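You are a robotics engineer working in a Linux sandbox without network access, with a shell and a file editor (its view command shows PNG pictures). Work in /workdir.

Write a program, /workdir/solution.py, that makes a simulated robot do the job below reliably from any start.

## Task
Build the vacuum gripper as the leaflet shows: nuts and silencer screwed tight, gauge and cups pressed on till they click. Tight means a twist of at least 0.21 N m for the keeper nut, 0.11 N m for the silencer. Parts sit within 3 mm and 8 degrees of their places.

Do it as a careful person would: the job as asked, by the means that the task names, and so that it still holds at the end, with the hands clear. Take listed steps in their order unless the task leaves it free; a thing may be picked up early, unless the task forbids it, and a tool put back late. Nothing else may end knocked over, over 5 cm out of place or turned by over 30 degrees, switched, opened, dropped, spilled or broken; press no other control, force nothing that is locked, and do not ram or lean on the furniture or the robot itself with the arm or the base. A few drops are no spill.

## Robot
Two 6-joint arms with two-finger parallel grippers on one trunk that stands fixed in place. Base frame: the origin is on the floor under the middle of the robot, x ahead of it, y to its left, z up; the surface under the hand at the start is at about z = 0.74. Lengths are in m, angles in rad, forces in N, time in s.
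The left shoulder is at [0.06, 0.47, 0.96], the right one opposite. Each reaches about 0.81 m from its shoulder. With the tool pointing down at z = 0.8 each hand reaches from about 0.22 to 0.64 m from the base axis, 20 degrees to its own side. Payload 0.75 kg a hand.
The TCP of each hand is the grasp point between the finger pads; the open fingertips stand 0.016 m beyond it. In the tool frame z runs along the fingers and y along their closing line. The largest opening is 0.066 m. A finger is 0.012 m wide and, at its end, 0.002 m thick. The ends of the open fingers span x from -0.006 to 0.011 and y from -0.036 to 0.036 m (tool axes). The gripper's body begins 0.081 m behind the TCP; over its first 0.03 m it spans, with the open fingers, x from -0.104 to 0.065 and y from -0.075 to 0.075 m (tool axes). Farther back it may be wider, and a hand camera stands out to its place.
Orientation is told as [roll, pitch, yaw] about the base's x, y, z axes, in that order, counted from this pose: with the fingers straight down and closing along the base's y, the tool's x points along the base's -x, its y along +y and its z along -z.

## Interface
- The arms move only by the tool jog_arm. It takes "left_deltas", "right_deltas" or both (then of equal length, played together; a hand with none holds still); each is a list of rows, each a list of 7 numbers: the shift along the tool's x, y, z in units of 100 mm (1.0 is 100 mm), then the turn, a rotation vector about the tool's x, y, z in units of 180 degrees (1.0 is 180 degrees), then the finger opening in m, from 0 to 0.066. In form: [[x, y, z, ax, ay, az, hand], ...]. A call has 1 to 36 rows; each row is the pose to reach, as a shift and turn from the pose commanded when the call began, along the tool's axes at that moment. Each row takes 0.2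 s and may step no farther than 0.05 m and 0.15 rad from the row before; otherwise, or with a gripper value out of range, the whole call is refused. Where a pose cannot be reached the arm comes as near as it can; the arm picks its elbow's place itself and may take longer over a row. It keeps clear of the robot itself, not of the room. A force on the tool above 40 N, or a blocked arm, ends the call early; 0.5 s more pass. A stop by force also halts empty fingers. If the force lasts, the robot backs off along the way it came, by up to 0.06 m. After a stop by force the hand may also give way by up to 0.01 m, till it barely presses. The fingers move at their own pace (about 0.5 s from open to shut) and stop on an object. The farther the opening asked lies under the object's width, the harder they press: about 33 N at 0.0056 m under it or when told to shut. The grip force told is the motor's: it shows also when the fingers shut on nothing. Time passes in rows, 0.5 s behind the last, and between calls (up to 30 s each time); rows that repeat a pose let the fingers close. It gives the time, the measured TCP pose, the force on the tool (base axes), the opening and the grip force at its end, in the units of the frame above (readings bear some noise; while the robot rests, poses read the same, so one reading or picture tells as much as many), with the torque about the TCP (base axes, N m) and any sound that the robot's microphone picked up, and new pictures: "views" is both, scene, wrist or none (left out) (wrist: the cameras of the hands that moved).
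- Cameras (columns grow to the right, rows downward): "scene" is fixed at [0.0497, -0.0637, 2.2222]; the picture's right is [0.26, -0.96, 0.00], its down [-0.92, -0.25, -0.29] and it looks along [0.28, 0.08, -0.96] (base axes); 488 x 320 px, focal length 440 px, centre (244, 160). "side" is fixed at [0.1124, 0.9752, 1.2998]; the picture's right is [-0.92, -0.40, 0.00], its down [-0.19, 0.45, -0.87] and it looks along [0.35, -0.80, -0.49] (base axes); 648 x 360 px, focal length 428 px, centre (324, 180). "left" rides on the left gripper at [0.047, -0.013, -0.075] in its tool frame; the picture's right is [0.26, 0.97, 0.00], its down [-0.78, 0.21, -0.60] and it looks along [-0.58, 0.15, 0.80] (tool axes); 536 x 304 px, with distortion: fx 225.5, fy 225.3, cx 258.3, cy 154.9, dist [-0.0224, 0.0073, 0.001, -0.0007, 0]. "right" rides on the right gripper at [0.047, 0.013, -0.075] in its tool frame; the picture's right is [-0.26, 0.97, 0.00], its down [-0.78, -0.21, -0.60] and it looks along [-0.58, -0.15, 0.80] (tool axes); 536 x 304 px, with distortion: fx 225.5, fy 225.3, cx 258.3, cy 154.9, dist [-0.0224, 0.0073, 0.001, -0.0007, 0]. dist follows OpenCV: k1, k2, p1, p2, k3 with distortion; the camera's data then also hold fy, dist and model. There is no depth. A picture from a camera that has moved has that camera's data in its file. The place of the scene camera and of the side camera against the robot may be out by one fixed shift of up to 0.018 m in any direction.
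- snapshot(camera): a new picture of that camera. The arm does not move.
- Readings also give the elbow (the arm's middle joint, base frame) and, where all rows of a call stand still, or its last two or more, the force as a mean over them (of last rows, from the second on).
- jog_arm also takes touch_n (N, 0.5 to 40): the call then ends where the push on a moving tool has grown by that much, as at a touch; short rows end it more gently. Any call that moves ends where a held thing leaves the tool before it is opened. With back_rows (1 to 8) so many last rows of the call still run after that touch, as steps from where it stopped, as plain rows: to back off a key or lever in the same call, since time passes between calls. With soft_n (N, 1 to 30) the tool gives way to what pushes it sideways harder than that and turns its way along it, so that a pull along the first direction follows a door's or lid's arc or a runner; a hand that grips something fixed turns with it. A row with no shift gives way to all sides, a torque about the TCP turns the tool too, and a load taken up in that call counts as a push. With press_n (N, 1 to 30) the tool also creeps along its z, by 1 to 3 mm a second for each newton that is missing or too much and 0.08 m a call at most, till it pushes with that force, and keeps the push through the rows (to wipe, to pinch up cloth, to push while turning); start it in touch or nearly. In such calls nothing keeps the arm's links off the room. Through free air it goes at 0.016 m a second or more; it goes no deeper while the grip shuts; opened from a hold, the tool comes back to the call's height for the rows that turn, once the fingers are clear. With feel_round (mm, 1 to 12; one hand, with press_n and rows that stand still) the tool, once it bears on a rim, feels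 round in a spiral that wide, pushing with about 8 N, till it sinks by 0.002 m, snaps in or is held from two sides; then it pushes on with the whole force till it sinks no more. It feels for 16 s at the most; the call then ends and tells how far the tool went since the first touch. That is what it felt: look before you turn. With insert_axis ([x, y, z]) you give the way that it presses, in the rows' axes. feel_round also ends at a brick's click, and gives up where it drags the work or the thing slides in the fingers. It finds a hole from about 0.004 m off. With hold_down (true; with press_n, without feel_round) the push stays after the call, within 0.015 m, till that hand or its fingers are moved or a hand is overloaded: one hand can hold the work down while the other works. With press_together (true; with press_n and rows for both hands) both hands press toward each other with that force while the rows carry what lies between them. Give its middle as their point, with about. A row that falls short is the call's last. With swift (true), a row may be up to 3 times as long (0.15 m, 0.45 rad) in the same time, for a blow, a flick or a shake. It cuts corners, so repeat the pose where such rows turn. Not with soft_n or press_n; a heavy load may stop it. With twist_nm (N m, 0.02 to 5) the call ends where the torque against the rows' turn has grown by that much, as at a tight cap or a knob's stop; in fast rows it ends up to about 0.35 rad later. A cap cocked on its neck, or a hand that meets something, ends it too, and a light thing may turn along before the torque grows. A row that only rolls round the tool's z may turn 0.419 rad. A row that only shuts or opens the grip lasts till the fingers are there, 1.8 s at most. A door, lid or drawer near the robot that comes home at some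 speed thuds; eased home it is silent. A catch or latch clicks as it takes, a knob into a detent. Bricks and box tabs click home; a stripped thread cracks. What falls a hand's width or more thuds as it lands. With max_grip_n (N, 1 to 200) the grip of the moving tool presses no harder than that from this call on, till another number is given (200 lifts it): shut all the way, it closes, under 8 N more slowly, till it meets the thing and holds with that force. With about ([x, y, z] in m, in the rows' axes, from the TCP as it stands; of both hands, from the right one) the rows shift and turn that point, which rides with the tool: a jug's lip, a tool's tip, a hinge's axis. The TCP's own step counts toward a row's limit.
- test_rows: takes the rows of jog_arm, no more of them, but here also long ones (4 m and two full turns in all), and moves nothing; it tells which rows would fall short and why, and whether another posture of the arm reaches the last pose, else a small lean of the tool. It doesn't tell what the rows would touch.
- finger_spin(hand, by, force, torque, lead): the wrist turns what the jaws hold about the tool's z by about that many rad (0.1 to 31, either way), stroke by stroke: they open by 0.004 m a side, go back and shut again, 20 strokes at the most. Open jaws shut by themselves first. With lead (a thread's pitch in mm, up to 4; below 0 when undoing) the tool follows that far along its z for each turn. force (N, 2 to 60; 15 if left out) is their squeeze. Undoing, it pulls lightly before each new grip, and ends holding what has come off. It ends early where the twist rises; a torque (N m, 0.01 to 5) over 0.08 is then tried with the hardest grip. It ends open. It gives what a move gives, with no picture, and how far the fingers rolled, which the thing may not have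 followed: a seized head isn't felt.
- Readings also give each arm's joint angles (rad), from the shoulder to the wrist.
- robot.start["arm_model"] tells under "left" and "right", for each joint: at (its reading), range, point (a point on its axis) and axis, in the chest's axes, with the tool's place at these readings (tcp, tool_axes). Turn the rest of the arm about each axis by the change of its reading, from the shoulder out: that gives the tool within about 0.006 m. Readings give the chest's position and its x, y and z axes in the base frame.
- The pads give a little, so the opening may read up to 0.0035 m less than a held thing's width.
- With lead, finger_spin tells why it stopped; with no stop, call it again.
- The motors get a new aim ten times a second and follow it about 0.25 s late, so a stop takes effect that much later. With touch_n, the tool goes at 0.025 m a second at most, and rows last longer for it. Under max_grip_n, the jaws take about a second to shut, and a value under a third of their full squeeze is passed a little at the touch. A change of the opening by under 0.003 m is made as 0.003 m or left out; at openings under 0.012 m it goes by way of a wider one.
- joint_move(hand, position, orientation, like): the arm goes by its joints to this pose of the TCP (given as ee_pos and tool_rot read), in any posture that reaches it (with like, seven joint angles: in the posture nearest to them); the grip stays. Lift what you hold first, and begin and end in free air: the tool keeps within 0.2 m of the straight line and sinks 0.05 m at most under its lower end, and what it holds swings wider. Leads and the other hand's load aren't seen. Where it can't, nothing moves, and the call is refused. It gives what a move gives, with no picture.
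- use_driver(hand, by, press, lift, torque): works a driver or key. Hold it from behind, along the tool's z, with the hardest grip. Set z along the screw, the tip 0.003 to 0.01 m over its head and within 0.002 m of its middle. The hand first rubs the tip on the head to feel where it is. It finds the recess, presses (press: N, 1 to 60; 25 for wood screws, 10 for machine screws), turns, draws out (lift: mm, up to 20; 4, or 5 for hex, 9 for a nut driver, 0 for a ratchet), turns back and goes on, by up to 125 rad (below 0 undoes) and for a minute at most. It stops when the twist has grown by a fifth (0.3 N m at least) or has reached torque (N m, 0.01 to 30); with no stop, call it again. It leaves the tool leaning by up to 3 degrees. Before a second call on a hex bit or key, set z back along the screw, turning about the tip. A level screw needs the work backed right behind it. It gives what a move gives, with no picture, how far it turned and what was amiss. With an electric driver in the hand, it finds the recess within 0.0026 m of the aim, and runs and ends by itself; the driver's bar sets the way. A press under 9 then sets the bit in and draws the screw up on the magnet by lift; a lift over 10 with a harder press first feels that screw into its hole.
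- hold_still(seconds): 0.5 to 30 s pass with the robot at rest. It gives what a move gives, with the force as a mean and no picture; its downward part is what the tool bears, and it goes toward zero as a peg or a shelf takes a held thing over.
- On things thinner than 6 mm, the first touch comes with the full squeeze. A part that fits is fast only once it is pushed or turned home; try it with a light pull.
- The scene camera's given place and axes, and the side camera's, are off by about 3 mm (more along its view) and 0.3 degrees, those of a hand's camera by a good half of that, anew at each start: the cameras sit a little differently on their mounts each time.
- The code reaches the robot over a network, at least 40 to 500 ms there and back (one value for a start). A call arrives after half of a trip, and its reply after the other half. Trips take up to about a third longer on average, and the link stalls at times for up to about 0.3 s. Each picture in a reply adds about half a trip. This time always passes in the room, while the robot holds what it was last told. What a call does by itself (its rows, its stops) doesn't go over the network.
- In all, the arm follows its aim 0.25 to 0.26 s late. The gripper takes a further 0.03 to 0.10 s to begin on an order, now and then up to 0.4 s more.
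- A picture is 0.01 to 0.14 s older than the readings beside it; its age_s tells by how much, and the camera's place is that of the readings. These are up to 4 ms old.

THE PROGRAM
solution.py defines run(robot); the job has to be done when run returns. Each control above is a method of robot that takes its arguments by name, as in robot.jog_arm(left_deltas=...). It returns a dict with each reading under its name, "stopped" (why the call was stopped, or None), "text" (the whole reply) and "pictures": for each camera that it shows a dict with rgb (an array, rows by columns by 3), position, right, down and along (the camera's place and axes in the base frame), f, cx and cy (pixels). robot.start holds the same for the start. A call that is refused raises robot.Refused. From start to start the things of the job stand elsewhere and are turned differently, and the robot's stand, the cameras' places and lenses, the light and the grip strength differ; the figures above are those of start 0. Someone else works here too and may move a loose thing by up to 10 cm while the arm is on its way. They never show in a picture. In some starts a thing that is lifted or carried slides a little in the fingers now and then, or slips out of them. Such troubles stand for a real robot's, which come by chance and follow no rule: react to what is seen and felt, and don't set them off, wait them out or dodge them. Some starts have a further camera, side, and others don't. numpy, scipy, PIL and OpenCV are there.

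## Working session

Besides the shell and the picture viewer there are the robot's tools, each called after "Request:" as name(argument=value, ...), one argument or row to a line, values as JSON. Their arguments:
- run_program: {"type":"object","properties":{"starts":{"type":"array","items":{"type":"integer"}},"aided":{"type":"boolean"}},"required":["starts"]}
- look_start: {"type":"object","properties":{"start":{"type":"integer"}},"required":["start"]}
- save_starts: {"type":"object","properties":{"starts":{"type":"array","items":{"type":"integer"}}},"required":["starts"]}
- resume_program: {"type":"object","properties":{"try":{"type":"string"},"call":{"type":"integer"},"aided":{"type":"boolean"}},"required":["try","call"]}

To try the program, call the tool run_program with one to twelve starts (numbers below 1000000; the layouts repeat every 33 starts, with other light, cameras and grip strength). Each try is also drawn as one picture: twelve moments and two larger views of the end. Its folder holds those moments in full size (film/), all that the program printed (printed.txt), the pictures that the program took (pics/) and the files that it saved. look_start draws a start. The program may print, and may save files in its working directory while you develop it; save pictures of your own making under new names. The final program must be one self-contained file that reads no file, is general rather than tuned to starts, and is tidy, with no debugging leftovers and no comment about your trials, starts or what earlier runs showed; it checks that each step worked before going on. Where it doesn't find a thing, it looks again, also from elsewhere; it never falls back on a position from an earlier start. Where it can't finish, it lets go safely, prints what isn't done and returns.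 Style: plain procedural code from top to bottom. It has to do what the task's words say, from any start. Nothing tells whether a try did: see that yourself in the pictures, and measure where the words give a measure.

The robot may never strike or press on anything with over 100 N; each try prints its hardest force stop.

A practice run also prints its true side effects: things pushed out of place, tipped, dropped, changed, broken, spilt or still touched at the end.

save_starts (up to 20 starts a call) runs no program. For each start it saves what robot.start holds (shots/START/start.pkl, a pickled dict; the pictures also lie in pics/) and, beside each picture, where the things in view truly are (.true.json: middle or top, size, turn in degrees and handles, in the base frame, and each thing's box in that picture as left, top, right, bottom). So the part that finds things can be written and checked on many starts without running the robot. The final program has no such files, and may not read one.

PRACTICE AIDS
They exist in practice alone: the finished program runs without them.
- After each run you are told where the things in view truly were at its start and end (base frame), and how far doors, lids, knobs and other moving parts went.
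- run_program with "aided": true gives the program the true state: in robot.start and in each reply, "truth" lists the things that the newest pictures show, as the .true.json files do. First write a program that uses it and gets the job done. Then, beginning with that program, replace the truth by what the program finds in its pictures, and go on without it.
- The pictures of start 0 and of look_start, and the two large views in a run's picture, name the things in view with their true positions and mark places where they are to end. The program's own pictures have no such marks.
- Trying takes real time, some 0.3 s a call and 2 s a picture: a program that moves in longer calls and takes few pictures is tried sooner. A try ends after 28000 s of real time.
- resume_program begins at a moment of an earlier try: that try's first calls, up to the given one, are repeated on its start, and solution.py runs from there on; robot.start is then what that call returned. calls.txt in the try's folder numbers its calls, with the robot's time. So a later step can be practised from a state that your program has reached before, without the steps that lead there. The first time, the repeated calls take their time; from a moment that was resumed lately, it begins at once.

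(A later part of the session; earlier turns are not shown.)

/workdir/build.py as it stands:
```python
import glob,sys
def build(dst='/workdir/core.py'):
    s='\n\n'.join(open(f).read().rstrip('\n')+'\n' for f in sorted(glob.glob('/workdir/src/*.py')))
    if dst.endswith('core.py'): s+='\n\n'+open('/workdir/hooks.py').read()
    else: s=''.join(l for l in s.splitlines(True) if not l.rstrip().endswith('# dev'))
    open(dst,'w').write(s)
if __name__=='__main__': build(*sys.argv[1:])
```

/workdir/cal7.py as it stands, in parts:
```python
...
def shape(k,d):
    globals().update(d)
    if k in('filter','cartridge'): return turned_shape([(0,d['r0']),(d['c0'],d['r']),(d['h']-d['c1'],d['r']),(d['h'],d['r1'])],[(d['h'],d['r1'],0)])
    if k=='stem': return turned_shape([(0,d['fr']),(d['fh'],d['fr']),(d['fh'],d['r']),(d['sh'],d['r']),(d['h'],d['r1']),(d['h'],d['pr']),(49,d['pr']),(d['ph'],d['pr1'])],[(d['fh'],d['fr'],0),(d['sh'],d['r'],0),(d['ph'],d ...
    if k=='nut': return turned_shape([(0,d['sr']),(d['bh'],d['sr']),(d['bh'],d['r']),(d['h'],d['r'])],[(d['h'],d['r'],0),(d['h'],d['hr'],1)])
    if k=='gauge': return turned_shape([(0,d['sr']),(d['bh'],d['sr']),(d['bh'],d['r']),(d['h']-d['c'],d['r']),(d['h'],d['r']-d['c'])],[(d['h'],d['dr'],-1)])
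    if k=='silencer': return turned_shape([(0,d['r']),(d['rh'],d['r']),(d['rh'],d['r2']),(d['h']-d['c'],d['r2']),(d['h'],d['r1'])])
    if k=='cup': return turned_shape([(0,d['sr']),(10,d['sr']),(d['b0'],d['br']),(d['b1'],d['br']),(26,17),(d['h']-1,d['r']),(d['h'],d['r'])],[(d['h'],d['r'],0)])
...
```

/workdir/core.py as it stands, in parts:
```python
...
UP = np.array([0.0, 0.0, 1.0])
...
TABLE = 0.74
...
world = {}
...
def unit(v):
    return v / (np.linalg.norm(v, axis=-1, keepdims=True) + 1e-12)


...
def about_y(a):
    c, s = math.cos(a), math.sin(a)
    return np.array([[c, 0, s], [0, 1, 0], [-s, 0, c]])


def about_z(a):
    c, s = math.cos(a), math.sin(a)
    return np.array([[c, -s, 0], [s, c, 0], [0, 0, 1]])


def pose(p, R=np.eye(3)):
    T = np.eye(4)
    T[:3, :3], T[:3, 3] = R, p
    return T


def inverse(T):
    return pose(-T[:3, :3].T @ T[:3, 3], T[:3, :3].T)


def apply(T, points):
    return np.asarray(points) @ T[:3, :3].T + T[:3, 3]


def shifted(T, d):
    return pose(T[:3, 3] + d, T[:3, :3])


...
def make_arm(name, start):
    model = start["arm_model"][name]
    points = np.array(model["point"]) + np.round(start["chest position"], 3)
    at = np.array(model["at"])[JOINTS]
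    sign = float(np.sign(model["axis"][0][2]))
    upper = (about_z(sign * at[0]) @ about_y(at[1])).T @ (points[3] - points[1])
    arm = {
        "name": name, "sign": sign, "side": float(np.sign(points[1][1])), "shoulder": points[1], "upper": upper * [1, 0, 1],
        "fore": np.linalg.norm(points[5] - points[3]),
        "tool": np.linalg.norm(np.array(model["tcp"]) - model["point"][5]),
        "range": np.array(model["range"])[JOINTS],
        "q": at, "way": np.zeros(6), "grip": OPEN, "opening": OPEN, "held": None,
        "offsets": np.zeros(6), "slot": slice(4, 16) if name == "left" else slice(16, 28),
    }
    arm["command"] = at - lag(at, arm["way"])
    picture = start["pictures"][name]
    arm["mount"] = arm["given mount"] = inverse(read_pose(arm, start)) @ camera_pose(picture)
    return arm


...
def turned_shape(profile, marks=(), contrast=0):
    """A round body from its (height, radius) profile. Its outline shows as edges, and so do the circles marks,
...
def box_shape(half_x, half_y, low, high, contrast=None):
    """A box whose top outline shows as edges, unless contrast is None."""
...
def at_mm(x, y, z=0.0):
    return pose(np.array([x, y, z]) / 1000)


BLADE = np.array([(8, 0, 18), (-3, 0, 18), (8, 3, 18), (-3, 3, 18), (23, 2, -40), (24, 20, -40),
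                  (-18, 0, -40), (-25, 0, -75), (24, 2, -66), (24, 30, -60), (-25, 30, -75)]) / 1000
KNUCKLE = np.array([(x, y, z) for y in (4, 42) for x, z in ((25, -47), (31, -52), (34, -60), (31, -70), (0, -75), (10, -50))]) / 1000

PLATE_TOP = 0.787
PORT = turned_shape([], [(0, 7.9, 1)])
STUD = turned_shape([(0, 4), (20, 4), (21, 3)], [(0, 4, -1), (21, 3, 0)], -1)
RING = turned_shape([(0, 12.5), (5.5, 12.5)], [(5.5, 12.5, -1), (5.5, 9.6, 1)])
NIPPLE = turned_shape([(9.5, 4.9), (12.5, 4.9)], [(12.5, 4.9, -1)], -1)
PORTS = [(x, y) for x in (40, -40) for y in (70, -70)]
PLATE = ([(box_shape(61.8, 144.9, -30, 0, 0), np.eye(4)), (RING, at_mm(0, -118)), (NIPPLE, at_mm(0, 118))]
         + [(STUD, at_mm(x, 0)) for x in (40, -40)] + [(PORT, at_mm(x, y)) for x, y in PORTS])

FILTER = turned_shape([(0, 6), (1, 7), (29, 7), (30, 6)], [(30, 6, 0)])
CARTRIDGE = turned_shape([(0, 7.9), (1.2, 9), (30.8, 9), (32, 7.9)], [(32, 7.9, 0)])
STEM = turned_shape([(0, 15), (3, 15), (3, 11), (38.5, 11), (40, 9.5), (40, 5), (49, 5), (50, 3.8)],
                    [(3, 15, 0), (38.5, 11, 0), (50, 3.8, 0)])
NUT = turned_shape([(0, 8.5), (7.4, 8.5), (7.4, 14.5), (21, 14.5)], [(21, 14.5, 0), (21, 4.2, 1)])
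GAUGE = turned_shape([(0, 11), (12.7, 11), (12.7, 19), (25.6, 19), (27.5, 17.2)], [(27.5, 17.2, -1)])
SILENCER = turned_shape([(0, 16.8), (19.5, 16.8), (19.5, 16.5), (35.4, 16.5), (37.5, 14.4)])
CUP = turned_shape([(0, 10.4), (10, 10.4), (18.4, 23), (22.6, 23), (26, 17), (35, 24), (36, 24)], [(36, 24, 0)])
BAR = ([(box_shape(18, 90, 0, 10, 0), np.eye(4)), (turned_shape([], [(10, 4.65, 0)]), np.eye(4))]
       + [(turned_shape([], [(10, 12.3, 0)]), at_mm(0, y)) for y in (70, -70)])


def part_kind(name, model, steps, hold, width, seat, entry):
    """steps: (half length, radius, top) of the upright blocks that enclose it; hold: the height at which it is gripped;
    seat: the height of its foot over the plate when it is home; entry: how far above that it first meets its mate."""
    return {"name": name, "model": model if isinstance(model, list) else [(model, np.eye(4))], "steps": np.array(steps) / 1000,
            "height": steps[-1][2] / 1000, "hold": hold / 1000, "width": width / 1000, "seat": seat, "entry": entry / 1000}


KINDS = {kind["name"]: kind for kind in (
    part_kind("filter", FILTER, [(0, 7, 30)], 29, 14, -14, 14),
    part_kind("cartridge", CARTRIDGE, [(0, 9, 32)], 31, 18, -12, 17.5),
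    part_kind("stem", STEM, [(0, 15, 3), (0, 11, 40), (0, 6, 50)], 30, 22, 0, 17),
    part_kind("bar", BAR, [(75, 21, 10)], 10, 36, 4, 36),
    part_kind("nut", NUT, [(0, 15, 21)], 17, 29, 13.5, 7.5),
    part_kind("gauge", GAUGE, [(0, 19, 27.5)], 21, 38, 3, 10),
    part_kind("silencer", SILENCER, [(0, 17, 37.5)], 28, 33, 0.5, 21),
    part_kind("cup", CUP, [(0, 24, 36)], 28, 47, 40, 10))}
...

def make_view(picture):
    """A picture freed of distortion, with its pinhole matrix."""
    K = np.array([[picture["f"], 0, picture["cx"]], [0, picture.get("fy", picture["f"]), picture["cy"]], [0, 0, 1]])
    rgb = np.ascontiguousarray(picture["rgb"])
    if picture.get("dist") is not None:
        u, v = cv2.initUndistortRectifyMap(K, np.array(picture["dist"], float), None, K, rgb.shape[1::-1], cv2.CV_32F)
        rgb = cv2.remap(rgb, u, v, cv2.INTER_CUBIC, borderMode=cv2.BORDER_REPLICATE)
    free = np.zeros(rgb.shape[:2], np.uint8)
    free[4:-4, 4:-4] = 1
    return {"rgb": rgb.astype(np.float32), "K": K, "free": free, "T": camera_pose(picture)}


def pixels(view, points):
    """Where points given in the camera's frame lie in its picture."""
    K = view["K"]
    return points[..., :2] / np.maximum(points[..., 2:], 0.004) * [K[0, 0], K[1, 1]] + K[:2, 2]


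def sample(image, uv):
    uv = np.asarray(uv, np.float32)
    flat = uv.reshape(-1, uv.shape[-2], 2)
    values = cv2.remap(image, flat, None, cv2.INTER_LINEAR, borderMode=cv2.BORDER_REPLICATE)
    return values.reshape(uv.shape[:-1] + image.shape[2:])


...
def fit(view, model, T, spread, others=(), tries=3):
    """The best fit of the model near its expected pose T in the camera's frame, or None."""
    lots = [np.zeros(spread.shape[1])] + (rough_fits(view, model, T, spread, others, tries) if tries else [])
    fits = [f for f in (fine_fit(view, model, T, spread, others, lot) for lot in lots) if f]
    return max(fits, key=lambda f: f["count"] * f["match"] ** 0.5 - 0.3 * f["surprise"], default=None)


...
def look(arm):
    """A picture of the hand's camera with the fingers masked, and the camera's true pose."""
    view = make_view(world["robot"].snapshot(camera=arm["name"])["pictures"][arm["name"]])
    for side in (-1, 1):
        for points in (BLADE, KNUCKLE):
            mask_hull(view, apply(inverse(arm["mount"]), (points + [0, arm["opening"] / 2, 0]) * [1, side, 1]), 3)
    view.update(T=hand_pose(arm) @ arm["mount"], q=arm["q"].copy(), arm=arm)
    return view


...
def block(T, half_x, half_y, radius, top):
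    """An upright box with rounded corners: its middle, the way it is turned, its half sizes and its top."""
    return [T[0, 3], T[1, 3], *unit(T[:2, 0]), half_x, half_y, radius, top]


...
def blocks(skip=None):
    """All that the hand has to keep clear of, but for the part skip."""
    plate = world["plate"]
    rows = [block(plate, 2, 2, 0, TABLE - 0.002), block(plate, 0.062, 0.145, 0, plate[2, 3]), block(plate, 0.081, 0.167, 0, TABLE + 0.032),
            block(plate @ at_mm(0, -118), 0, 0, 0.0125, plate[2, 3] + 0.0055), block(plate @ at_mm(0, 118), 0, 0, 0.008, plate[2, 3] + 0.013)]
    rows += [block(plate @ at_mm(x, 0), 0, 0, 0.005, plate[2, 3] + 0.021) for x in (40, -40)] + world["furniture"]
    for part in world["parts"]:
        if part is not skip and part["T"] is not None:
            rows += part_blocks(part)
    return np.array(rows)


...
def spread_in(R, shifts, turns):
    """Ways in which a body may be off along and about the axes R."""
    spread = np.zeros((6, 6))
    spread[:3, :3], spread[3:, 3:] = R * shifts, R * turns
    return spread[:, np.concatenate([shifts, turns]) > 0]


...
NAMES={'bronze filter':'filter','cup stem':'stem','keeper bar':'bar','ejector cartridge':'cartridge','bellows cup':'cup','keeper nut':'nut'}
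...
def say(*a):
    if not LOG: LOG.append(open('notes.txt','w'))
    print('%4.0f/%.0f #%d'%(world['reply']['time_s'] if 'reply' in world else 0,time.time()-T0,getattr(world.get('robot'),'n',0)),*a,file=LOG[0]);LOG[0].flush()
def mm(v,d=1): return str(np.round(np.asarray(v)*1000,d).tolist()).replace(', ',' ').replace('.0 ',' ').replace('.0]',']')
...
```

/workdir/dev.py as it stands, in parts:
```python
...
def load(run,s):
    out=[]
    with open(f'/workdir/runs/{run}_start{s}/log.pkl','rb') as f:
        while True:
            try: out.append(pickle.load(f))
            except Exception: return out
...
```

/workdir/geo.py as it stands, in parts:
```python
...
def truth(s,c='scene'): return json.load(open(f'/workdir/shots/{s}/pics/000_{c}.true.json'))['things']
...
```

```bash
cd /workdir; python - <<'E'
s=open('src/b_shapes.py').read()
a=s.index('BLADE = ')
s=s[:a]+'''BLADE = np.array([(8, 0, 18), (-3, 0, 18), (8, 3, 18), (-3, 3, 18), (23, 2, -40), (24, 20, -40),
                  (-18, 0, -40), (-25, 0, -75), (24, 2, -66), (24, 30, -60), (-25, 30, -75)]) / 1000
KNUCKLE = np.array([(x, y, z) for y in (4, 42) for x, z in ((25, -47), (31, -52), (34, -60), (31, -70), (0, -75), (10, -50))]) / 1000

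PLATE_TOP = 0.787
PORT = turned_shape([], [(0, 7.9, 1)])
STUD = turned_shape([(0, 4), (20, 4), (21, 3)], [(0, 4, -1), (21, 3, 0)], -1)
RING = turned_shape([(0, 12.5), (5.5, 12.5)], [(5.5, 12.5, -1), (5.5, 9.6, 1)])
NIPPLE = turned_shape([(9.5, 4.9), (12.5, 4.9)], [(12.5, 4.9, -1)], -1)
PORTS = [(x, y) for x in (40, -40) for y in (70, -70)]
STUDS = [(40, 0), (-40, 0)]
PLATE = ([(box_shape(61.8, 144.9, -30, 0, 0), np.eye(4)), (RING, at_mm(0, -118)), (NIPPLE, at_mm(0, 118))]
         + [(STUD, at_mm(x, y)) for x, y in STUDS] + [(PORT, at_mm(x, y)) for x, y in PORTS])
BAR = ([(box_shape(18, 90, 0, 10, 0), np.eye(4)), (turned_shape([], [(10, 4.65, 0)]), np.eye(4))]
       + [(turned_shape([], [(10, 12.3, 0)]), at_mm(0, y)) for y in (70, -70)])

# Each material's colours against the table's, as logarithms (red over green, blue over green, brightness), and their spreads.
MATERIALS = {
    "table": [(0, 0, -0.15, 0.03, 0.03, 0.35)],
    "grey": [(0.15, -0.11, -0.15, 0.05, 0.05, 0.35)],
    "white": [(0.23, -0.22, 0.45, 0.05, 0.05, 0.22)],
    "black": [(0.2, -0.15, -1.05, 0.08, 0.08, 0.22), (0.02, 0, -1.3, 0.08, 0.06, 0.2)],
    "blue": [(-0.38, 0.3, -0.8, 0.12, 0.09, 0.3)],
    "bronze": [(0.5, -0.62, -0.28, 0.08, 0.14, 0.2), (0.36, -0.45, -0.65, 0.09, 0.14, 0.25)],
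    "orange": [(0.82, -0.82, -0.15, 0.1, 0.14, 0.3)],
    "green": [(-0.45, -0.58, -0.2, 0.17, 0.17, 0.4)],
    "red": [(0.7, -0.1, -0.8, 0.2, 0.1, 0.4)],
}
SHADE = {name: number for number, name in enumerate(MATERIALS)}


def box_corners(half_x, half_y, low, high):
    return np.array([(x, y, z) for x in (-half_x, half_x) for y in (-half_y, half_y) for z in (low, high)]) / 1000


def flat_kind(name, model, corners, points, material):
    """A thing known by the colour of its level top at these points."""
    paint = np.array([(*np.array(point) / 1000, 0, 0, 1, SHADE[material]) for point in points])
    return {"name": name, "model": model, "corners": corners, "paint": paint, "round": False, "even": False,
            "rests": [pose(np.zeros(3), about_z(a)) for a in np.radians(np.arange(0, 180, 7.5))]}


def round_kind(name, profile, marks, bands):
    """A turned part. bands give its colours as (height, radius, height, radius, material); it rests on any wide face of its hull."""
    ring = [about_z(a) for a in np.radians(np.arange(0, 360, 30))]
    paint = []
    for z0, r0, z1, r1, material in bands:
        n = max(1, round(math.hypot(z1 - z0, r1 - r0) / 6))
        for z, r in np.linspace((z0, r0), (z1, r1), 2 * n + 1)[1::2]:
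            paint += [(*R @ (r, 0, z) / 1000, *R @ (z1 - z0, 0, r0 - r1) * r / n, SHADE[material]) for R in ring]
    corners = np.array([R @ (r, 0, z) / 1000 for z, r in profile for R in ring])
    height = profile[-1][0]
    even = profile == [(round(height - z, 1), r) for z, r in profile[::-1]]
    hull = cv2.convexHull(np.float32([(side * r, z) for z, r in profile for side in (1, -1)]))[:, 0]
    rests = [np.eye(4)]
    for dr, dz in np.roll(hull, -1, 0) - hull:
        if math.hypot(dr, dz) > 12 and (dz > 0 or (dz == 0 and dr < 0 and not even)):
            tilt = about_y(math.atan2(dz, dr))
            rest = pose(-tilt[:, 2] * [height / 2000, 0, 0] - UP * (corners @ tilt[2]).min(), tilt)
            rests += [pose(np.zeros(3), about_z(a)) @ rest for a in np.radians(np.arange(0, (180 if even else 360) if dz else 1, 20))]
    return {"name": name, "model": [(turned_shape(profile, marks), np.eye(4))], "corners": corners, "paint": np.array(paint),
            "round": True, "even": even, "rests": rests}


def part_kind(kind, count, steps, hold, width, seat, entry, joint):
    """steps: (half length, radius, top) of the upright blocks that enclose it; hold: the height at which it is gripped;
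    seat: the height of its foot over the plate when it is home; entry: how far above that it first meets its mate."""
    return dict(kind, count=count, steps=np.array(steps) / 1000, height=steps[-1][2] / 1000, hold=hold / 1000, width=width / 1000,
                seat=seat, entry=entry / 1000, joint=joint)


MANIFOLD = flat_kind("manifold", PLATE, np.vstack([box_corners(79, 165, 0, 10), box_corners(62, 145, 47, 47)]),
                     [(x, y, 47) for x in (-55, -15, 15, 55) for y in (-138, -100, -35, 35, 100, 138)], "black")
KINDS = {kind["name"]: kind for kind in (
    part_kind(flat_kind("bar", BAR, box_corners(18, 90, 0, 10),
                        [(x, y, 10) for x in (-14, 14) for y in (-86, -50, -30, -10, 10, 30, 50, 86)], "orange"),
              2, [(75, 21, 10)], 10, 36, 4, 36, "loose"),
    part_kind(round_kind("cup", [(0, 10.4), (10, 10.4), (18.4, 23), (22.6, 23), (26, 17), (35, 24), (36, 24)], [(36, 24, 0)],
                         [(18.4, 23, 22.6, 23, "red"), (26, 17, 35, 24, "red"), (36, 24, 36, 6, "red")]),
              4, [(0, 24, 36)], 28, 47, 40, 10, "snap"),
    part_kind(round_kind("cartridge", [(0, 7.9), (1.2, 9), (30.8, 9), (32, 7.9)], [(32, 7.9, 0)],
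                         [(0, 0, 0, 8, "green"), (1, 9, 31, 9, "green"), (32, 8, 32, 0, "green")]),
              1, [(0, 9, 32)], 31, 18, -12, 17.5, "tight"),
    part_kind(round_kind("nut", [(0, 8.5), (7.4, 8.5), (7.4, 14.5), (21, 14.5)], [(21, 14.5, 0), (21, 4.2, 1)],
                         [(7.4, 9, 7.4, 14.5, "black"), (7.4, 14.5, 21, 14.5, "black"), (21, 14.5, 21, 0, "black")]),
              2, [(0, 15, 21)], 17, 29, 13.5, 7.5, "thread"),
    part_kind(round_kind("gauge", [(0, 11), (12.7, 11), (12.7, 19), (25.6, 19), (27.5, 17.2)], [(27.5, 17.2, -1)],
                         [(12.7, 12, 12.7, 19, "blue"), (12.7, 19, 25.6, 19, "blue"), (27.5, 16, 27.5, 3, "white")]),
              1, [(0, 19, 27.5)], 21, 37.5, 3, 10, "snap"),
    part_kind(round_kind("silencer", [(0, 16.8), (19.5, 16.8), (19.5, 16.5), (35.4, 16.5), (37.5, 14.4)], [],
                         [(0, 12, 0, 16.8, "grey"), (0, 16.8, 35.4, 16.5, "grey"), (37.5, 15, 37.5, 0, "white")]),
              1, [(0, 17, 37.5)], 28, 33, 0.5, 21, "thread"),
    part_kind(round_kind("filter", [(0, 6), (1, 7), (29, 7), (30, 6)], [(30, 6, 0)],
                         [(0, 0, 0, 6, "bronze"), (1, 7, 29, 7, "bronze"), (30, 6, 30, 0, "bronze")]),
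              4, [(0, 7, 30)], 29, 14, -14, 14, "tight"),
    part_kind(round_kind("stem", [(0, 15), (3, 15), (3, 11), (38.5, 11), (40, 9.5), (40, 5), (49, 5), (50, 3.8)],
                         [(3, 15, 0), (38.5, 11, 0), (50, 3.8, 0)],
                         [(0, 8, 0, 15, "grey"), (3, 15, 3, 11, "grey"), (3, 11, 38.5, 11, "grey"), (40, 11, 40, 0, "grey")]),
              4, [(0, 15, 3), (0, 11, 40), (0, 6, 50)], 30, 22, 0, 17, "loose"))}
'''
open('src/b_shapes.py','w').write(s)
E
cat > src/ca_colour.py <<'E'
# ---------------------------------------------------- telling things by colour

def shades(view):
    """For each material, how likely each pixel shows it; grey takes in white."""
    if "shades" not in view:
        colours = view["rgb"][view["free"] > 0][::5]
        blue = colours[(colours[:, 2] > 1.3 * colours[:, 0] + 3) & (colours[:, 2] > colours[:, 1]) & (colours[:, 1] > colours[:, 0])]
        tables = world.setdefault("table colours", {})
        if len(blue) > 0.15 * len(colours) or view["name"] not in tables:
            tables[view["name"]] = np.median(blue if len(blue) else colours, 0)
        logs = np.log((cv2.GaussianBlur(view["rgb"], (0, 0), 0.5).clip(0) + 8) / (tables[view["name"]] + 8))
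        features = logs[..., [0, 2, 1]] - logs[..., 1:2] * np.float32([1, 1, 0])
        maps = np.array([sum(np.exp(-0.5 * (((features - tint[:3]) / tint[3:]) ** 2).sum(2)) / tint[3:].prod() for tint in np.float32(tints))
                         for tints in MATERIALS.values()])
        maps /= maps.sum(0) + 1
        maps[SHADE["grey"]] += maps[SHADE["white"]]
        view["shades"] = maps * view["free"]
    return view["shades"]


def cover(view, points, materials=MATERIALS):
    """Takes these materials out of account where the picture shows a known body with these corners."""
    points = apply(inverse(view["T"]), points)
    if points[:, 2].max() > 0.02:
        mask, hull = np.zeros(view["free"].shape, np.uint8), cv2.convexHull(np.rint(pixels(view, points)).astype(np.int32))
        cv2.fillConvexPoly(mask, hull, 1)
        cv2.polylines(mask, [hull], True, 1, 3)
        for material in materials:
            shades(view)[SHADE[material]][mask > 0] = 0


def shade_at(view, material, uv):
    h, w = view["free"].shape
    return shades(view)[material, np.rint(uv[..., 1]).clip(0, h - 1).astype(int), np.rint(uv[..., 0]).clip(0, w - 1).astype(int)]


def colour_fit(view, kind, T, reach=0.0):
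    """The best place within reach of T for a thing by the colours on it and around it, as (score, pose)."""
    B, paint = inverse(view["T"]) @ T, kind["paint"]
    points = apply(B, paint[:, :3])
    weight = np.maximum(0, -(paint[:, 3:6] @ B[:3, :3].T * unit(points)).sum(1))
    points, materials, weight = points[weight > 0], paint[weight > 0, 6].astype(int), weight[weight > 0]
    hull = cv2.convexHull(pixels(view, apply(B, kind["corners"])).astype(np.float32))[:, 0]
    sides = np.roll(hull, -1, 0) - hull
    around = hull + sides / 2 + 1.7 * unit(sides[:, ::-1] * [1, -1])
    around = np.vstack([around - sides / 3, around, around + sides / 3])
    lengths = np.tile(np.linalg.norm(sides, axis=1), 3)
    steps = np.linspace(-reach, reach, 9 if reach else 1)
    shifts = np.array([(x, y, 0) for x in steps for y in steps])
    centre = points.mean(0) if len(points) else B[:3, 3]
    moves = (pixels(view, centre + shifts @ view["T"][:3, :3]) - pixels(view, centre))[:, None]
    inside = shade_at(view, materials, pixels(view, points) + moves) @ weight / (weight.sum() + 1e-9)
    outside = shade_at(view, int(paint[-1, 6]), around + moves) @ lengths / (lengths.sum() + 1e-9)
    score = inside - 0.6 * outside
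    best = np.argmax(score - 2 * np.linalg.norm(shifts, axis=1))
    return score[best], shifted(T, shifts[best])


def floor_under(points):
    """The height of the table or the plate under each point."""
    if "plate" not in world:
        return np.full(points.shape[:-1], TABLE)
    local = abs(apply(inverse(world["plate"]), points))
    return np.where((local[..., 0] < 0.062) & (local[..., 1] < 0.145), world["plate"][2, 3], TABLE)


def inset(points):
    """How far each point lies inside the table's outline."""
    corners = world["table"]
    inward = unit((np.roll(corners, -1, 0) - corners)[:, ::-1] * [-1, 1])
    return (points[..., :2] @ inward.T - (corners * inward).sum(1)).min(-1)


def level_grid(centre, radius):
    steps = np.arange(-radius, radius, 0.003)
    x, y = np.meshgrid(centre[0] + steps, centre[1] + steps)
    return np.stack([x, y, np.full(x.shape, TABLE)], -1)


def from_above(view, material, points):
    return shade_at(view, material, pixels(view, apply(inverse(view["T"]), points)))


def seek(view, kind, centre, radius, count):
    """Likely poses of a thing around centre, best first, as (score, pose): at up to count places, the best few for each."""
    grid = level_grid(centre, radius)
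    grid[..., 2] = floor_under(grid)
    size, height = np.linalg.norm(kind["corners"][:, :2], axis=1).max(), kind["corners"][:, 2].max()
    materials = set(kind["paint"][:, 6].astype(int))
    seen = np.max([from_above(view, material, grid + 0.7 * height * UP) for material in materials], 0) * (inset(grid) > 0)
    blur = (0.6 if kind["round"] else 0.4) * size / 0.003
    blob = cv2.GaussianBlur(seen, (0, 0), blur) - 0.7 * cv2.GaussianBlur(seen, (0, 0), 2.5 * blur)
    peaks = (blob == cv2.dilate(blob, np.ones((5, 5)))) & (blob > 0.04)
    poses = []
    for point in grid[peaks][np.argsort(-blob[peaks])[:count]]:
        fits = sorted((colour_fit(view, kind, shifted(rest, point), 0.006 + 0.2 * size) for rest in kind["rests"]), key=lambda f: -f[0])
        upright = [f for f in fits[3:] if f[1][2, 2] > 0.99 and kind["round"]]
        poses += [colour_fit(view, kind, T, 0.002 + 0.03 * size) for _, T in fits[:3] + upright]
    return sorted(poses, key=lambda f: -f[0] - 0.08 * (f[1][2, 2] > 0.99))
E
cat > src/i_survey.py <<'E'
# ------------------------------------------------------------ finding the parts

def find_table(view):
    """Notes the outline of the table's top."""
    grid = level_grid([0.5, 0.0], 0.9)
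    blue = cv2.morphologyEx(np.uint8(from_above(view, SHADE["table"], grid) > 0.6), cv2.MORPH_OPEN, np.ones((5, 5)))
    _, labels, stats, _ = cv2.connectedComponentsWithStats(cv2.dilate(blue, np.ones((7, 7))))
    top = grid[(labels == 1 + np.argmax(stats[1:, cv2.CC_STAT_AREA])) & (blue > 0)]
    world["table"] = cv2.approxPolyDP(cv2.convexHull(np.float32(top[:, :2])), 0.004, True)[:, 0].astype(float)


def find_plate(view):
    """The plate's pose as the scene camera has it, or None."""
    back, fits = inverse(view["T"]), []
    spread = spread_in(back[:3, :3], [0.005, 0.005, 0.008], [0, 0, 0.05])
    for _, T in seek(view, MANIFOLD, [0.45, 0.0], 0.5, 3)[:2]:
        for half_turn in (0, math.pi):
            found = fit(view, world["built"], back @ pose([*T[:2, 3], PLATE_TOP], T[:3, :3] @ about_z(half_turn)), spread, (), 4)
            if found and found["match"] > 0.3:
                T = view["T"] @ found["T"]
                opening = sample(view["rgb"], pixels(view, apply(found["T"], [(0, -0.118, 0.004), (0, 0.118, 0.01)]))).sum(1)
                fits.append((found["count"] * (1 + 0.1 * np.sign(opening[1] - opening[0])), T))
    return max(fits, key=lambda f: f[0])[1] if fits else None


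def find_furniture(view):
    """Notes the leaflet, which leans back from its front edge, and other pale things that are no parts."""
    world["furniture"], world["covers"] = [block(pose(np.zeros(3)), 0.17, 0.6, 0, 0.83)], []
    grid = level_grid([0.5, 0.0], 0.8) + 0.012 * UP
    pale = cv2.morphologyEx(np.uint8((from_above(view, SHADE["grey"], grid) > 0.6) & (inset(grid) > 0.01)), cv2.MORPH_OPEN, np.ones((2, 2)))
    for contour in cv2.findContours(pale, cv2.RETR_EXTERNAL, cv2.CHAIN_APPROX_SIMPLE)[0]:
        hull = cv2.convexHull(np.float32(grid[contour[:, 0, 1], contour[:, 0, 0], :2]))
        centre, sizes, angle = cv2.minAreaRect(hull)
        if max(sizes) > 0.25 and min(sizes) > 0.06:
            corners = cv2.approxPolyDP(hull, 0.01, True)[:, 0]
            a, b = max(zip(corners, np.roll(corners, -1, 0)), key=lambda side: side[0][1] - side[1][1])
            front, half = pose([*(a + b) / 2, TABLE], about_z(math.atan2(b[0] - a[0], a[1] - b[1]))), np.linalg.norm(a - b) / 2 + 0.01
            world["furniture"] += [block(front @ at_mm(97 + 13 * k, 0), 0.1, half, 0, TABLE + 0.0225 * (k + 1)) for k in range(14)]
            sheet = apply(front, [(x, y, z) for y in (-half, half) for x, z in ((-0.003, 0), (0.155, 0.27))])
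            world["covers"].append((sheet, list(MATERIALS)))
        elif max(sizes) > 0.12:
            T = pose([*centre, TABLE], about_z(math.radians(angle)))
            world["furniture"].append(block(T, sizes[0] / 2, sizes[1] / 2, 0, TABLE + 0.022))
            world["covers"].append((apply(T, box_corners(500 * sizes[0], 500 * sizes[1], 0, 22)), ["grey", "white"]))


def cover_known(view, parts):
    for points, materials in world["covers"]:
        cover(view, points, materials)
    for y in (118, -118):
        cover(view, apply(world["plate"] @ at_mm(0, y), box_corners(12, 12, 0, 8)), ["bronze"])
    for part in parts:
        cover(view, apply(part["T"], part["kind"]["corners"]))


def survey_parts(view):
    """Checks the loose parts against the scene camera's picture, and looks there for those whose place is not known."""
    cover_known(view, [part for part in world["parts"] if part["built"]])
    for kind in KINDS.values():
        loose = [part for part in world["parts"] if part["kind"] is kind and not part["built"] and part is not held_part()]
        for part in loose:
            if part["T"] is not None and colour_fit(view, kind, part["T"], 0.006)[0] > 0.2:
                cover(view, apply(part["T"], kind["corners"]))
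            else:
                part["T"] = None
        lost = [part for part in loose if part["T"] is None]
        for _, T in seek(view, kind, [0.45, 0.0], 0.75, len(lost) + 4) if lost else ():
            score, T = colour_fit(view, kind, T)
            say("scene", kind["name"], "%.2f" % score, mm(T[:3, 3], 0), "%.1f" % T[2, 2]) if lost and score > 0.1 else 0  # dev
            if lost and score > 0.25:
                if not kind["round"]:
                    spread = spread_in(view["T"][:3, :3].T, [0.004, 0.004, 0], [0, 0, 0.08])
                    found = fit(view, kind["model"], inverse(view["T"]) @ T, spread)
                    T = view["T"] @ found["T"] if found else T
                lost.pop().update(T=T, doubt=0.003, score=score)
                cover(view, apply(T, kind["corners"]))


def held_part():
    return next((arm["held"] for arm in world["arms"] if arm["held"]), None)
E
python - <<'E'
s=open('/workdir/src/c_edges.py').read()
s=s.replace('''def make_view(picture):
    """A picture freed of distortion, with its pinhole matrix."""''','''def make_view(name, picture):
    """A camera's picture freed of distortion, with its pinhole matrix."""''').replace('return {"rgb": rgb.astype','return {"name": name, "rgb": rgb.astype')
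open('/workdir/src/c_edges.py','w').write(s)
s=open('/workdir/src/e_calibrate.py').read()
s=s.replace('make_view(world["robot"]','make_view(arm["name"], world["robot"]')
open('/workdir/src/e_calibrate.py','w').write(s)
E
cat > sv.py <<'E'
from dev import *
import geo,sys,mont,time,io
core.say=lambda *a:None
def survey_of(s,pic=None):
    world.clear();st=geo.load(s);world.update(built=list(PLATE),arms=[make_arm(h,st) for h in('left','right')])
    world['parts']=[dict(kind=k,T=None,doubt=0,built=False) for k in KINDS.values() for _ in range(k['count'])]
    v=make_view('scene',pic or st['pictures']['scene']);find_table(v);P=find_plate(v)
    if P is None: return v,None
    v['T']=shifted(v['T'],UP*(PLATE_TOP-P[2,3]));P[2,3]=PLATE_TOP;world['plate']=P
    cover(v,apply(shifted(P,(TABLE-PLATE_TOP)*UP),MANIFOLD['corners']),['grey','white','black']);find_furniture(v);survey_parts(v)
    return v,P
def picture(v):
    im=cv2.resize(v['rgb'].astype(np.uint8)[...,::-1],None,fx=2,fy=2,interpolation=cv2.INTER_CUBIC);px=lambda P:np.rint((pixels(v,apply(inverse(v['T']),P))+0.5)*2-0.5).astype(np.int32)
    cv2.polylines(im,[px(np.column_stack([world['table'],np.full(len(world['table']),TABLE)]))],True,(255,255,0))
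    for pts,m in world['covers']: cv2.polylines(im,[cv2.convexHull(px(pts))],True,(255,0,255))
    for u in px(apply(world['plate'],[(0,-0.118,0)])): cv2.circle(im,tuple(u),9,(0,255,0))
    for p in world['parts']:
        if p['T'] is not None:
            h=cv2.convexHull(px(apply(p['T'],p['kind']['corners'])));cv2.polylines(im,[h],True,(0,255,255));cv2.putText(im,p['kind']['name'][:3],tuple(h[:,0].max(0)),0,0.4,(255,255,255))
    return im
if __name__=='__main__':
  for s in map(int,sys.argv[1:]) if sys.argv[1:] else range(33):
    t=time.time();v,P=survey_of(s)
    if P is None: print(s,'NO PLATE');continue
    cv2.imwrite('v/s%d.jpg'%s,picture(v))
    tr=[x for x in geo.truth(s)];E=[];out=[]
    for x in tr:
        C=[p for p in world['parts'] if p['T'] is not None and p['kind']['name']==NAMES[x['name']]]
        d=[apply(p['T'],UP*p['kind']['height']/2)[:2]-x['centre'][:2] for p in C];k=np.argmin([np.linalg.norm(a) for a in d]) if C else None
        if k is None or np.linalg.norm(d[k])>0.03: out.append('miss:%s%s'%(NAMES[x['name']],'' if 'box' in x else '(hid)'))
        else:
            E.append(d[k])
            if (C[k]['T'][2,2]>0.9)!=(x['tilt']<10): out.append('tilt:'+NAMES[x['name']])
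    E=np.array(E);E-=np.median(E,0)
    print(s,'%.1fs'%(time.time()-t),mm(P[:2,3],0),'yaw %.1f'%math.degrees(math.atan2(P[1,0],P[0,0])),'furn',len(world['furniture']),'err %.1f'%(1000*np.linalg.norm(E,axis=1).max()),'low',*['%s%.2f'%(p['kind']['name'][:3],p['score']) for p in world['parts'] if p['T'] is not None and p['score']<0.45],'lost',*[p['kind']['name'] for p in world['parts'] if p['T'] is None],*out)
E
python build.py; python -c "
from core import *
for k in KINDS.values(): print(k['name'],k['even'],len(k['rests']),sorted({(round(r[2,2],2),round(r[2,3]*1000)) for r in k['rests']}))"; python sv.py
```

```text
bar False 24 [(np.float64(1.0), 0)]
cup False 38 [(np.float64(-1.0), 36), (np.float64(0.06), 22), (np.float64(0.57), 9), (np.float64(1.0), 0)]
cartridge True 10 [(np.float64(0.0), 9), (np.float64(1.0), 0)]
nut False 20 [(np.float64(-1.0), 21), (np.float64(0.0), 14), (np.float64(1.0), 0)]
gauge False 38 [(np.float64(-1.0), 28), (np.float64(0.0), 19), (np.float64(0.53), 9), (np.float64(1.0), 0)]
silencer False 38 [(np.float64(-1.0), 38), (np.float64(-0.02), 17), (np.float64(0.0), 17), (np.float64(1.0), 0)]
filter True 10 [(np.float64(0.0), 7), (np.float64(1.0), 0)]
stem False 37 [(np.float64(-0.5), 29), (np.float64(-0.11), 15), (np.float64(1.0), 0)]
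0 3.0s [471 116] yaw 17.4 furn 16 err 4.1 low lost miss:stem(hid) miss:filter(hid) miss:stem miss:bar
1 2.8s [492 156] yaw -0.0 furn 16 err 11.2 low lost tilt:cup miss:nut
2 2.7s [494 14] yaw -0.2 furn 16 err 2.8 low lost bar miss:filter(hid) miss:filter(hid) miss:bar
3 2.8s [485 8] yaw -0.1 furn 16 err 25.0 low bar0.42 lost miss:stem(hid) tilt:cup miss:nut
4 1.9s [483 11] yaw 0.1 furn 16 err 4.8 low lost miss:nut
5 3.2s [484 4] yaw -0.2 furn 16 err 2.4 low bar0.30 lost miss:nut
6 3.5s [220 180] yaw -128.2 furn 31 err 8.0 low car0.39 lost bar miss:filter miss:stem miss:filter(hid) miss:stem miss:filter miss:bar miss:nut
7 1.8s [539 49] yaw 0.0 furn 16 err 21.1 low lost tilt:nut
8 1.7s [475 101] yaw 0.4 furn 16 err 4.3 low lost bar miss:bar miss:cup
9 1.8s [477 201] yaw -0.2 furn 16 err 3.5 low cup0.28 lost bar miss:bar miss:bar miss:cup(hid) tilt:nut
10 1.9s [486 147] yaw 0.0 furn 16 err 29.2 low cup0.33 lost tilt:cup miss:nut
11 1.8s [424 39] yaw -0.3 furn 16 err 6.9 low lost bar miss:bar tilt:nut
12 2.8s [195 -354] yaw -74.8 furn 30 err 7.8 low bar0.39 bar0.42 lost miss:stem
13 2.8s [424 47] yaw 0.3 furn 16 err 3.5 low lost miss:bar miss:nut
14 2.7s [481 -7] yaw 0.2 furn 16 err 5.3 low bar0.32 lost miss:nut
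15 2.8s [489 -8] yaw 0.3 furn 16 err 35.1 low lost bar miss:bar miss:cup miss:nut
16 2.8s [491 105] yaw 0.1 furn 16 err 6.2 low bar0.43 lost miss:filter(hid) tilt:stem miss:bar tilt:nut
17 2.7s [499 105] yaw -0.2 furn 16 err 11.3 low lost bar tilt:filter miss:filter(hid) miss:bar
18 2.6s [537 -11] yaw 0.1 furn 16 err 5.5 low bar0.35 lost tilt:filter miss:bar miss:nut
19 2.6s [440 29] yaw -0.0 furn 16 err 31.9 low bar0.37 lost miss:filter(hid) miss:bar miss:nut
20 2.7s [485 7] yaw -0.4 furn 16 err 30.9 low bar0.34 lost miss:stem(hid) miss:stem miss:cup(hid) tilt:nut
21 1.8s [439 48] yaw 0.1 furn 16 err 2.2 low lost bar miss:stem(hid) miss:bar miss:bar miss:nut
22 1.8s [186 218] yaw 66.9 furn 30 err 4.3 low lost bar miss:stem miss:filter(hid) miss:filter(hid) miss:bar miss:nut
23 1.7s [480 -113] yaw 0.2 furn 16 err 2.6 low bar0.38 lost miss:stem(hid) miss:bar miss:nut
24 1.8s [477 46] yaw 0.1 furn 16 err 3.5 low lost bar miss:bar miss:nut
25 2.8s [476 2] yaw -0.0 furn 16 err 3.6 low lost bar bar cartridge miss:bar miss:bar miss:cartridge miss:cup
26 2.7s [493 50] yaw -0.3 furn 17 err 3.2 low lost cartridge miss:bar miss:bar miss:cartridge(hid) tilt:nut
27 2.5s [475 95] yaw 0.3 furn 15 err 3.5 low fil0.36 lost miss:filter(hid) miss:bar miss:nut
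28 2.9s [259 349] yaw -74.8 furn 30 err 3.5 low lost bar miss:filter miss:stem miss:stem miss:bar miss:nut
29 2.8s [436 207] yaw -147.1 furn 19 err 5.9 low lost bar miss:filter(hid) miss:stem(hid) miss:filter(hid) miss:bar miss:nut
30 2.9s [482 154] yaw 179.9 furn 17 err 21.9 low lost miss:filter(hid) miss:nut(hid)
31 2.9s [215 -280] yaw -0.4 furn 30 err 38.6 low bar0.29 fil0.36 lost miss:filter(hid) miss:filter(hid) miss:filter(hid) miss:nut
32 2.9s [485 7] yaw 0.1 furn 16 err 3.2 low lost miss:bar miss:nut
```

```bash
cd /workdir; ls; wc -l src/*.py; cat build.py; cat hooks.py
```

```text
__pycache__
build.py
bundle.py
cal1.py
cal2.py
cal3.py
cal4.py
cal5.py
cal6.py
cal7.py
col1.py
colours.pkl
core.py
dev.py
dev1.py
ds.py
ev.py
exp.py
fake.py
geo.py
hooks.py
kin.py
mont.py
obs.py
peek.py
pics
plates.pkl
plot.py
runs
shots
smoke.sh
solution.py
src
start0
sv.py
up.py
v
vis.py
xlib.py
  173 src/a_base.py
  137 src/b_shapes.py
  210 src/c_edges.py
   99 src/ca_colour.py
  108 src/d_motion.py
   77 src/e_calibrate.py
  214 src/f_plan.py
  182 src/g_handle.py
   23 src/h_screw.py
   80 src/i_survey.py
 1303 total
import glob,sys
def build(dst='/workdir/core.py'):
    s='\n\n'.join(open(f).read().rstrip('\n')+'\n' for f in sorted(glob.glob('/workdir/src/*.py')))
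    if dst.endswith('core.py'): s+='\n\n'+open('/workdir/hooks.py').read()
    else: s=''.join(l for l in s.splitlines(True) if not l.rstrip().endswith('# dev'))
    open(dst,'w').write(s)
if __name__=='__main__': build(*sys.argv[1:])
# development hooks
NAMES={'bronze filter':'filter','cup stem':'stem','keeper bar':'bar','ejector cartridge':'cartridge','bellows cup':'cup','keeper nut':'nut'}
import time
LOG=[];T0=time.time();SHOW=[True]
def say(*a):
    if not LOG: LOG.append(open('notes.txt','w'))
    print('%4.0f/%.0f #%d'%(world['reply']['time_s'] if 'reply' in world else 0,time.time()-T0,getattr(world.get('robot'),'n',0)),*a,file=LOG[0]);LOG[0].flush()
def mm(v,d=1): return str(np.round(np.asarray(v)*1000,d).tolist()).replace(', ',' ').replace('.0 ',' ').replace('.0]',']')
def fs(f): return 'none' if not f else 'm%.2f n%.0f s%.0f'%(f['match'],f['count'],f['surprise'])
def change(A,B): return mm(B[:3,3]-A[:3,3])+mm(turn_vector(B[:3,:3]@A[:3,:3].T),0)
def draw(view,items,scale=2,others=(),gamma=0.7):
    im=(255*(view['rgb'].clip(0,255)/255)**gamma).astype(np.uint8)[...,::-1]
    im=cv2.resize(im,None,fx=scale,fy=scale,interpolation=cv2.INTER_CUBIC)
    for model,T in items:
        for u,v in (pixels(view,visible_edges(view,model,T,others)[0])+0.5)*scale-0.5:
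            cv2.circle(im,(int(round(u*16)),int(round(v*16))),10,(0,255,255),-1,cv2.LINE_AA,4)
    return im
def show(view,items,name):
    if SHOW[0]: cv2.imwrite('%04d_%s.jpg'%(world['robot'].n,name),draw(view,items),[1,80])
def truth_of(name,p):
    r=getattr(world['robot'],'last',{});T=[t for t in r.get('truth') or [] if NAMES.get(t['name'],t['name'].split()[-1])==name]
    if not T: return ''
    t=min(T,key=lambda t:np.linalg.norm(np.array(t['centre'][:2])-p[:2]));return 'TRUE %s foot %s tilt %s yaw %s'%(mm(t['centre'][:2]),mm(t['foot_top_z'][0]),t['tilt'],t['yaw'])
def forces(arm):
    r=world['reply'];n=arm['name'];return 'F',np.round(r.get(n+'_mean force') or r[n+'_force'],0).tolist(),'M',r[n+'_ft_torque'],'op',mm(arm['opening']),r['stopped'] or '',*[l for l in r['text'].split('\n') if any(w in l.lower() for w in('sound','click','crack','thud','heard','reach'))]
```

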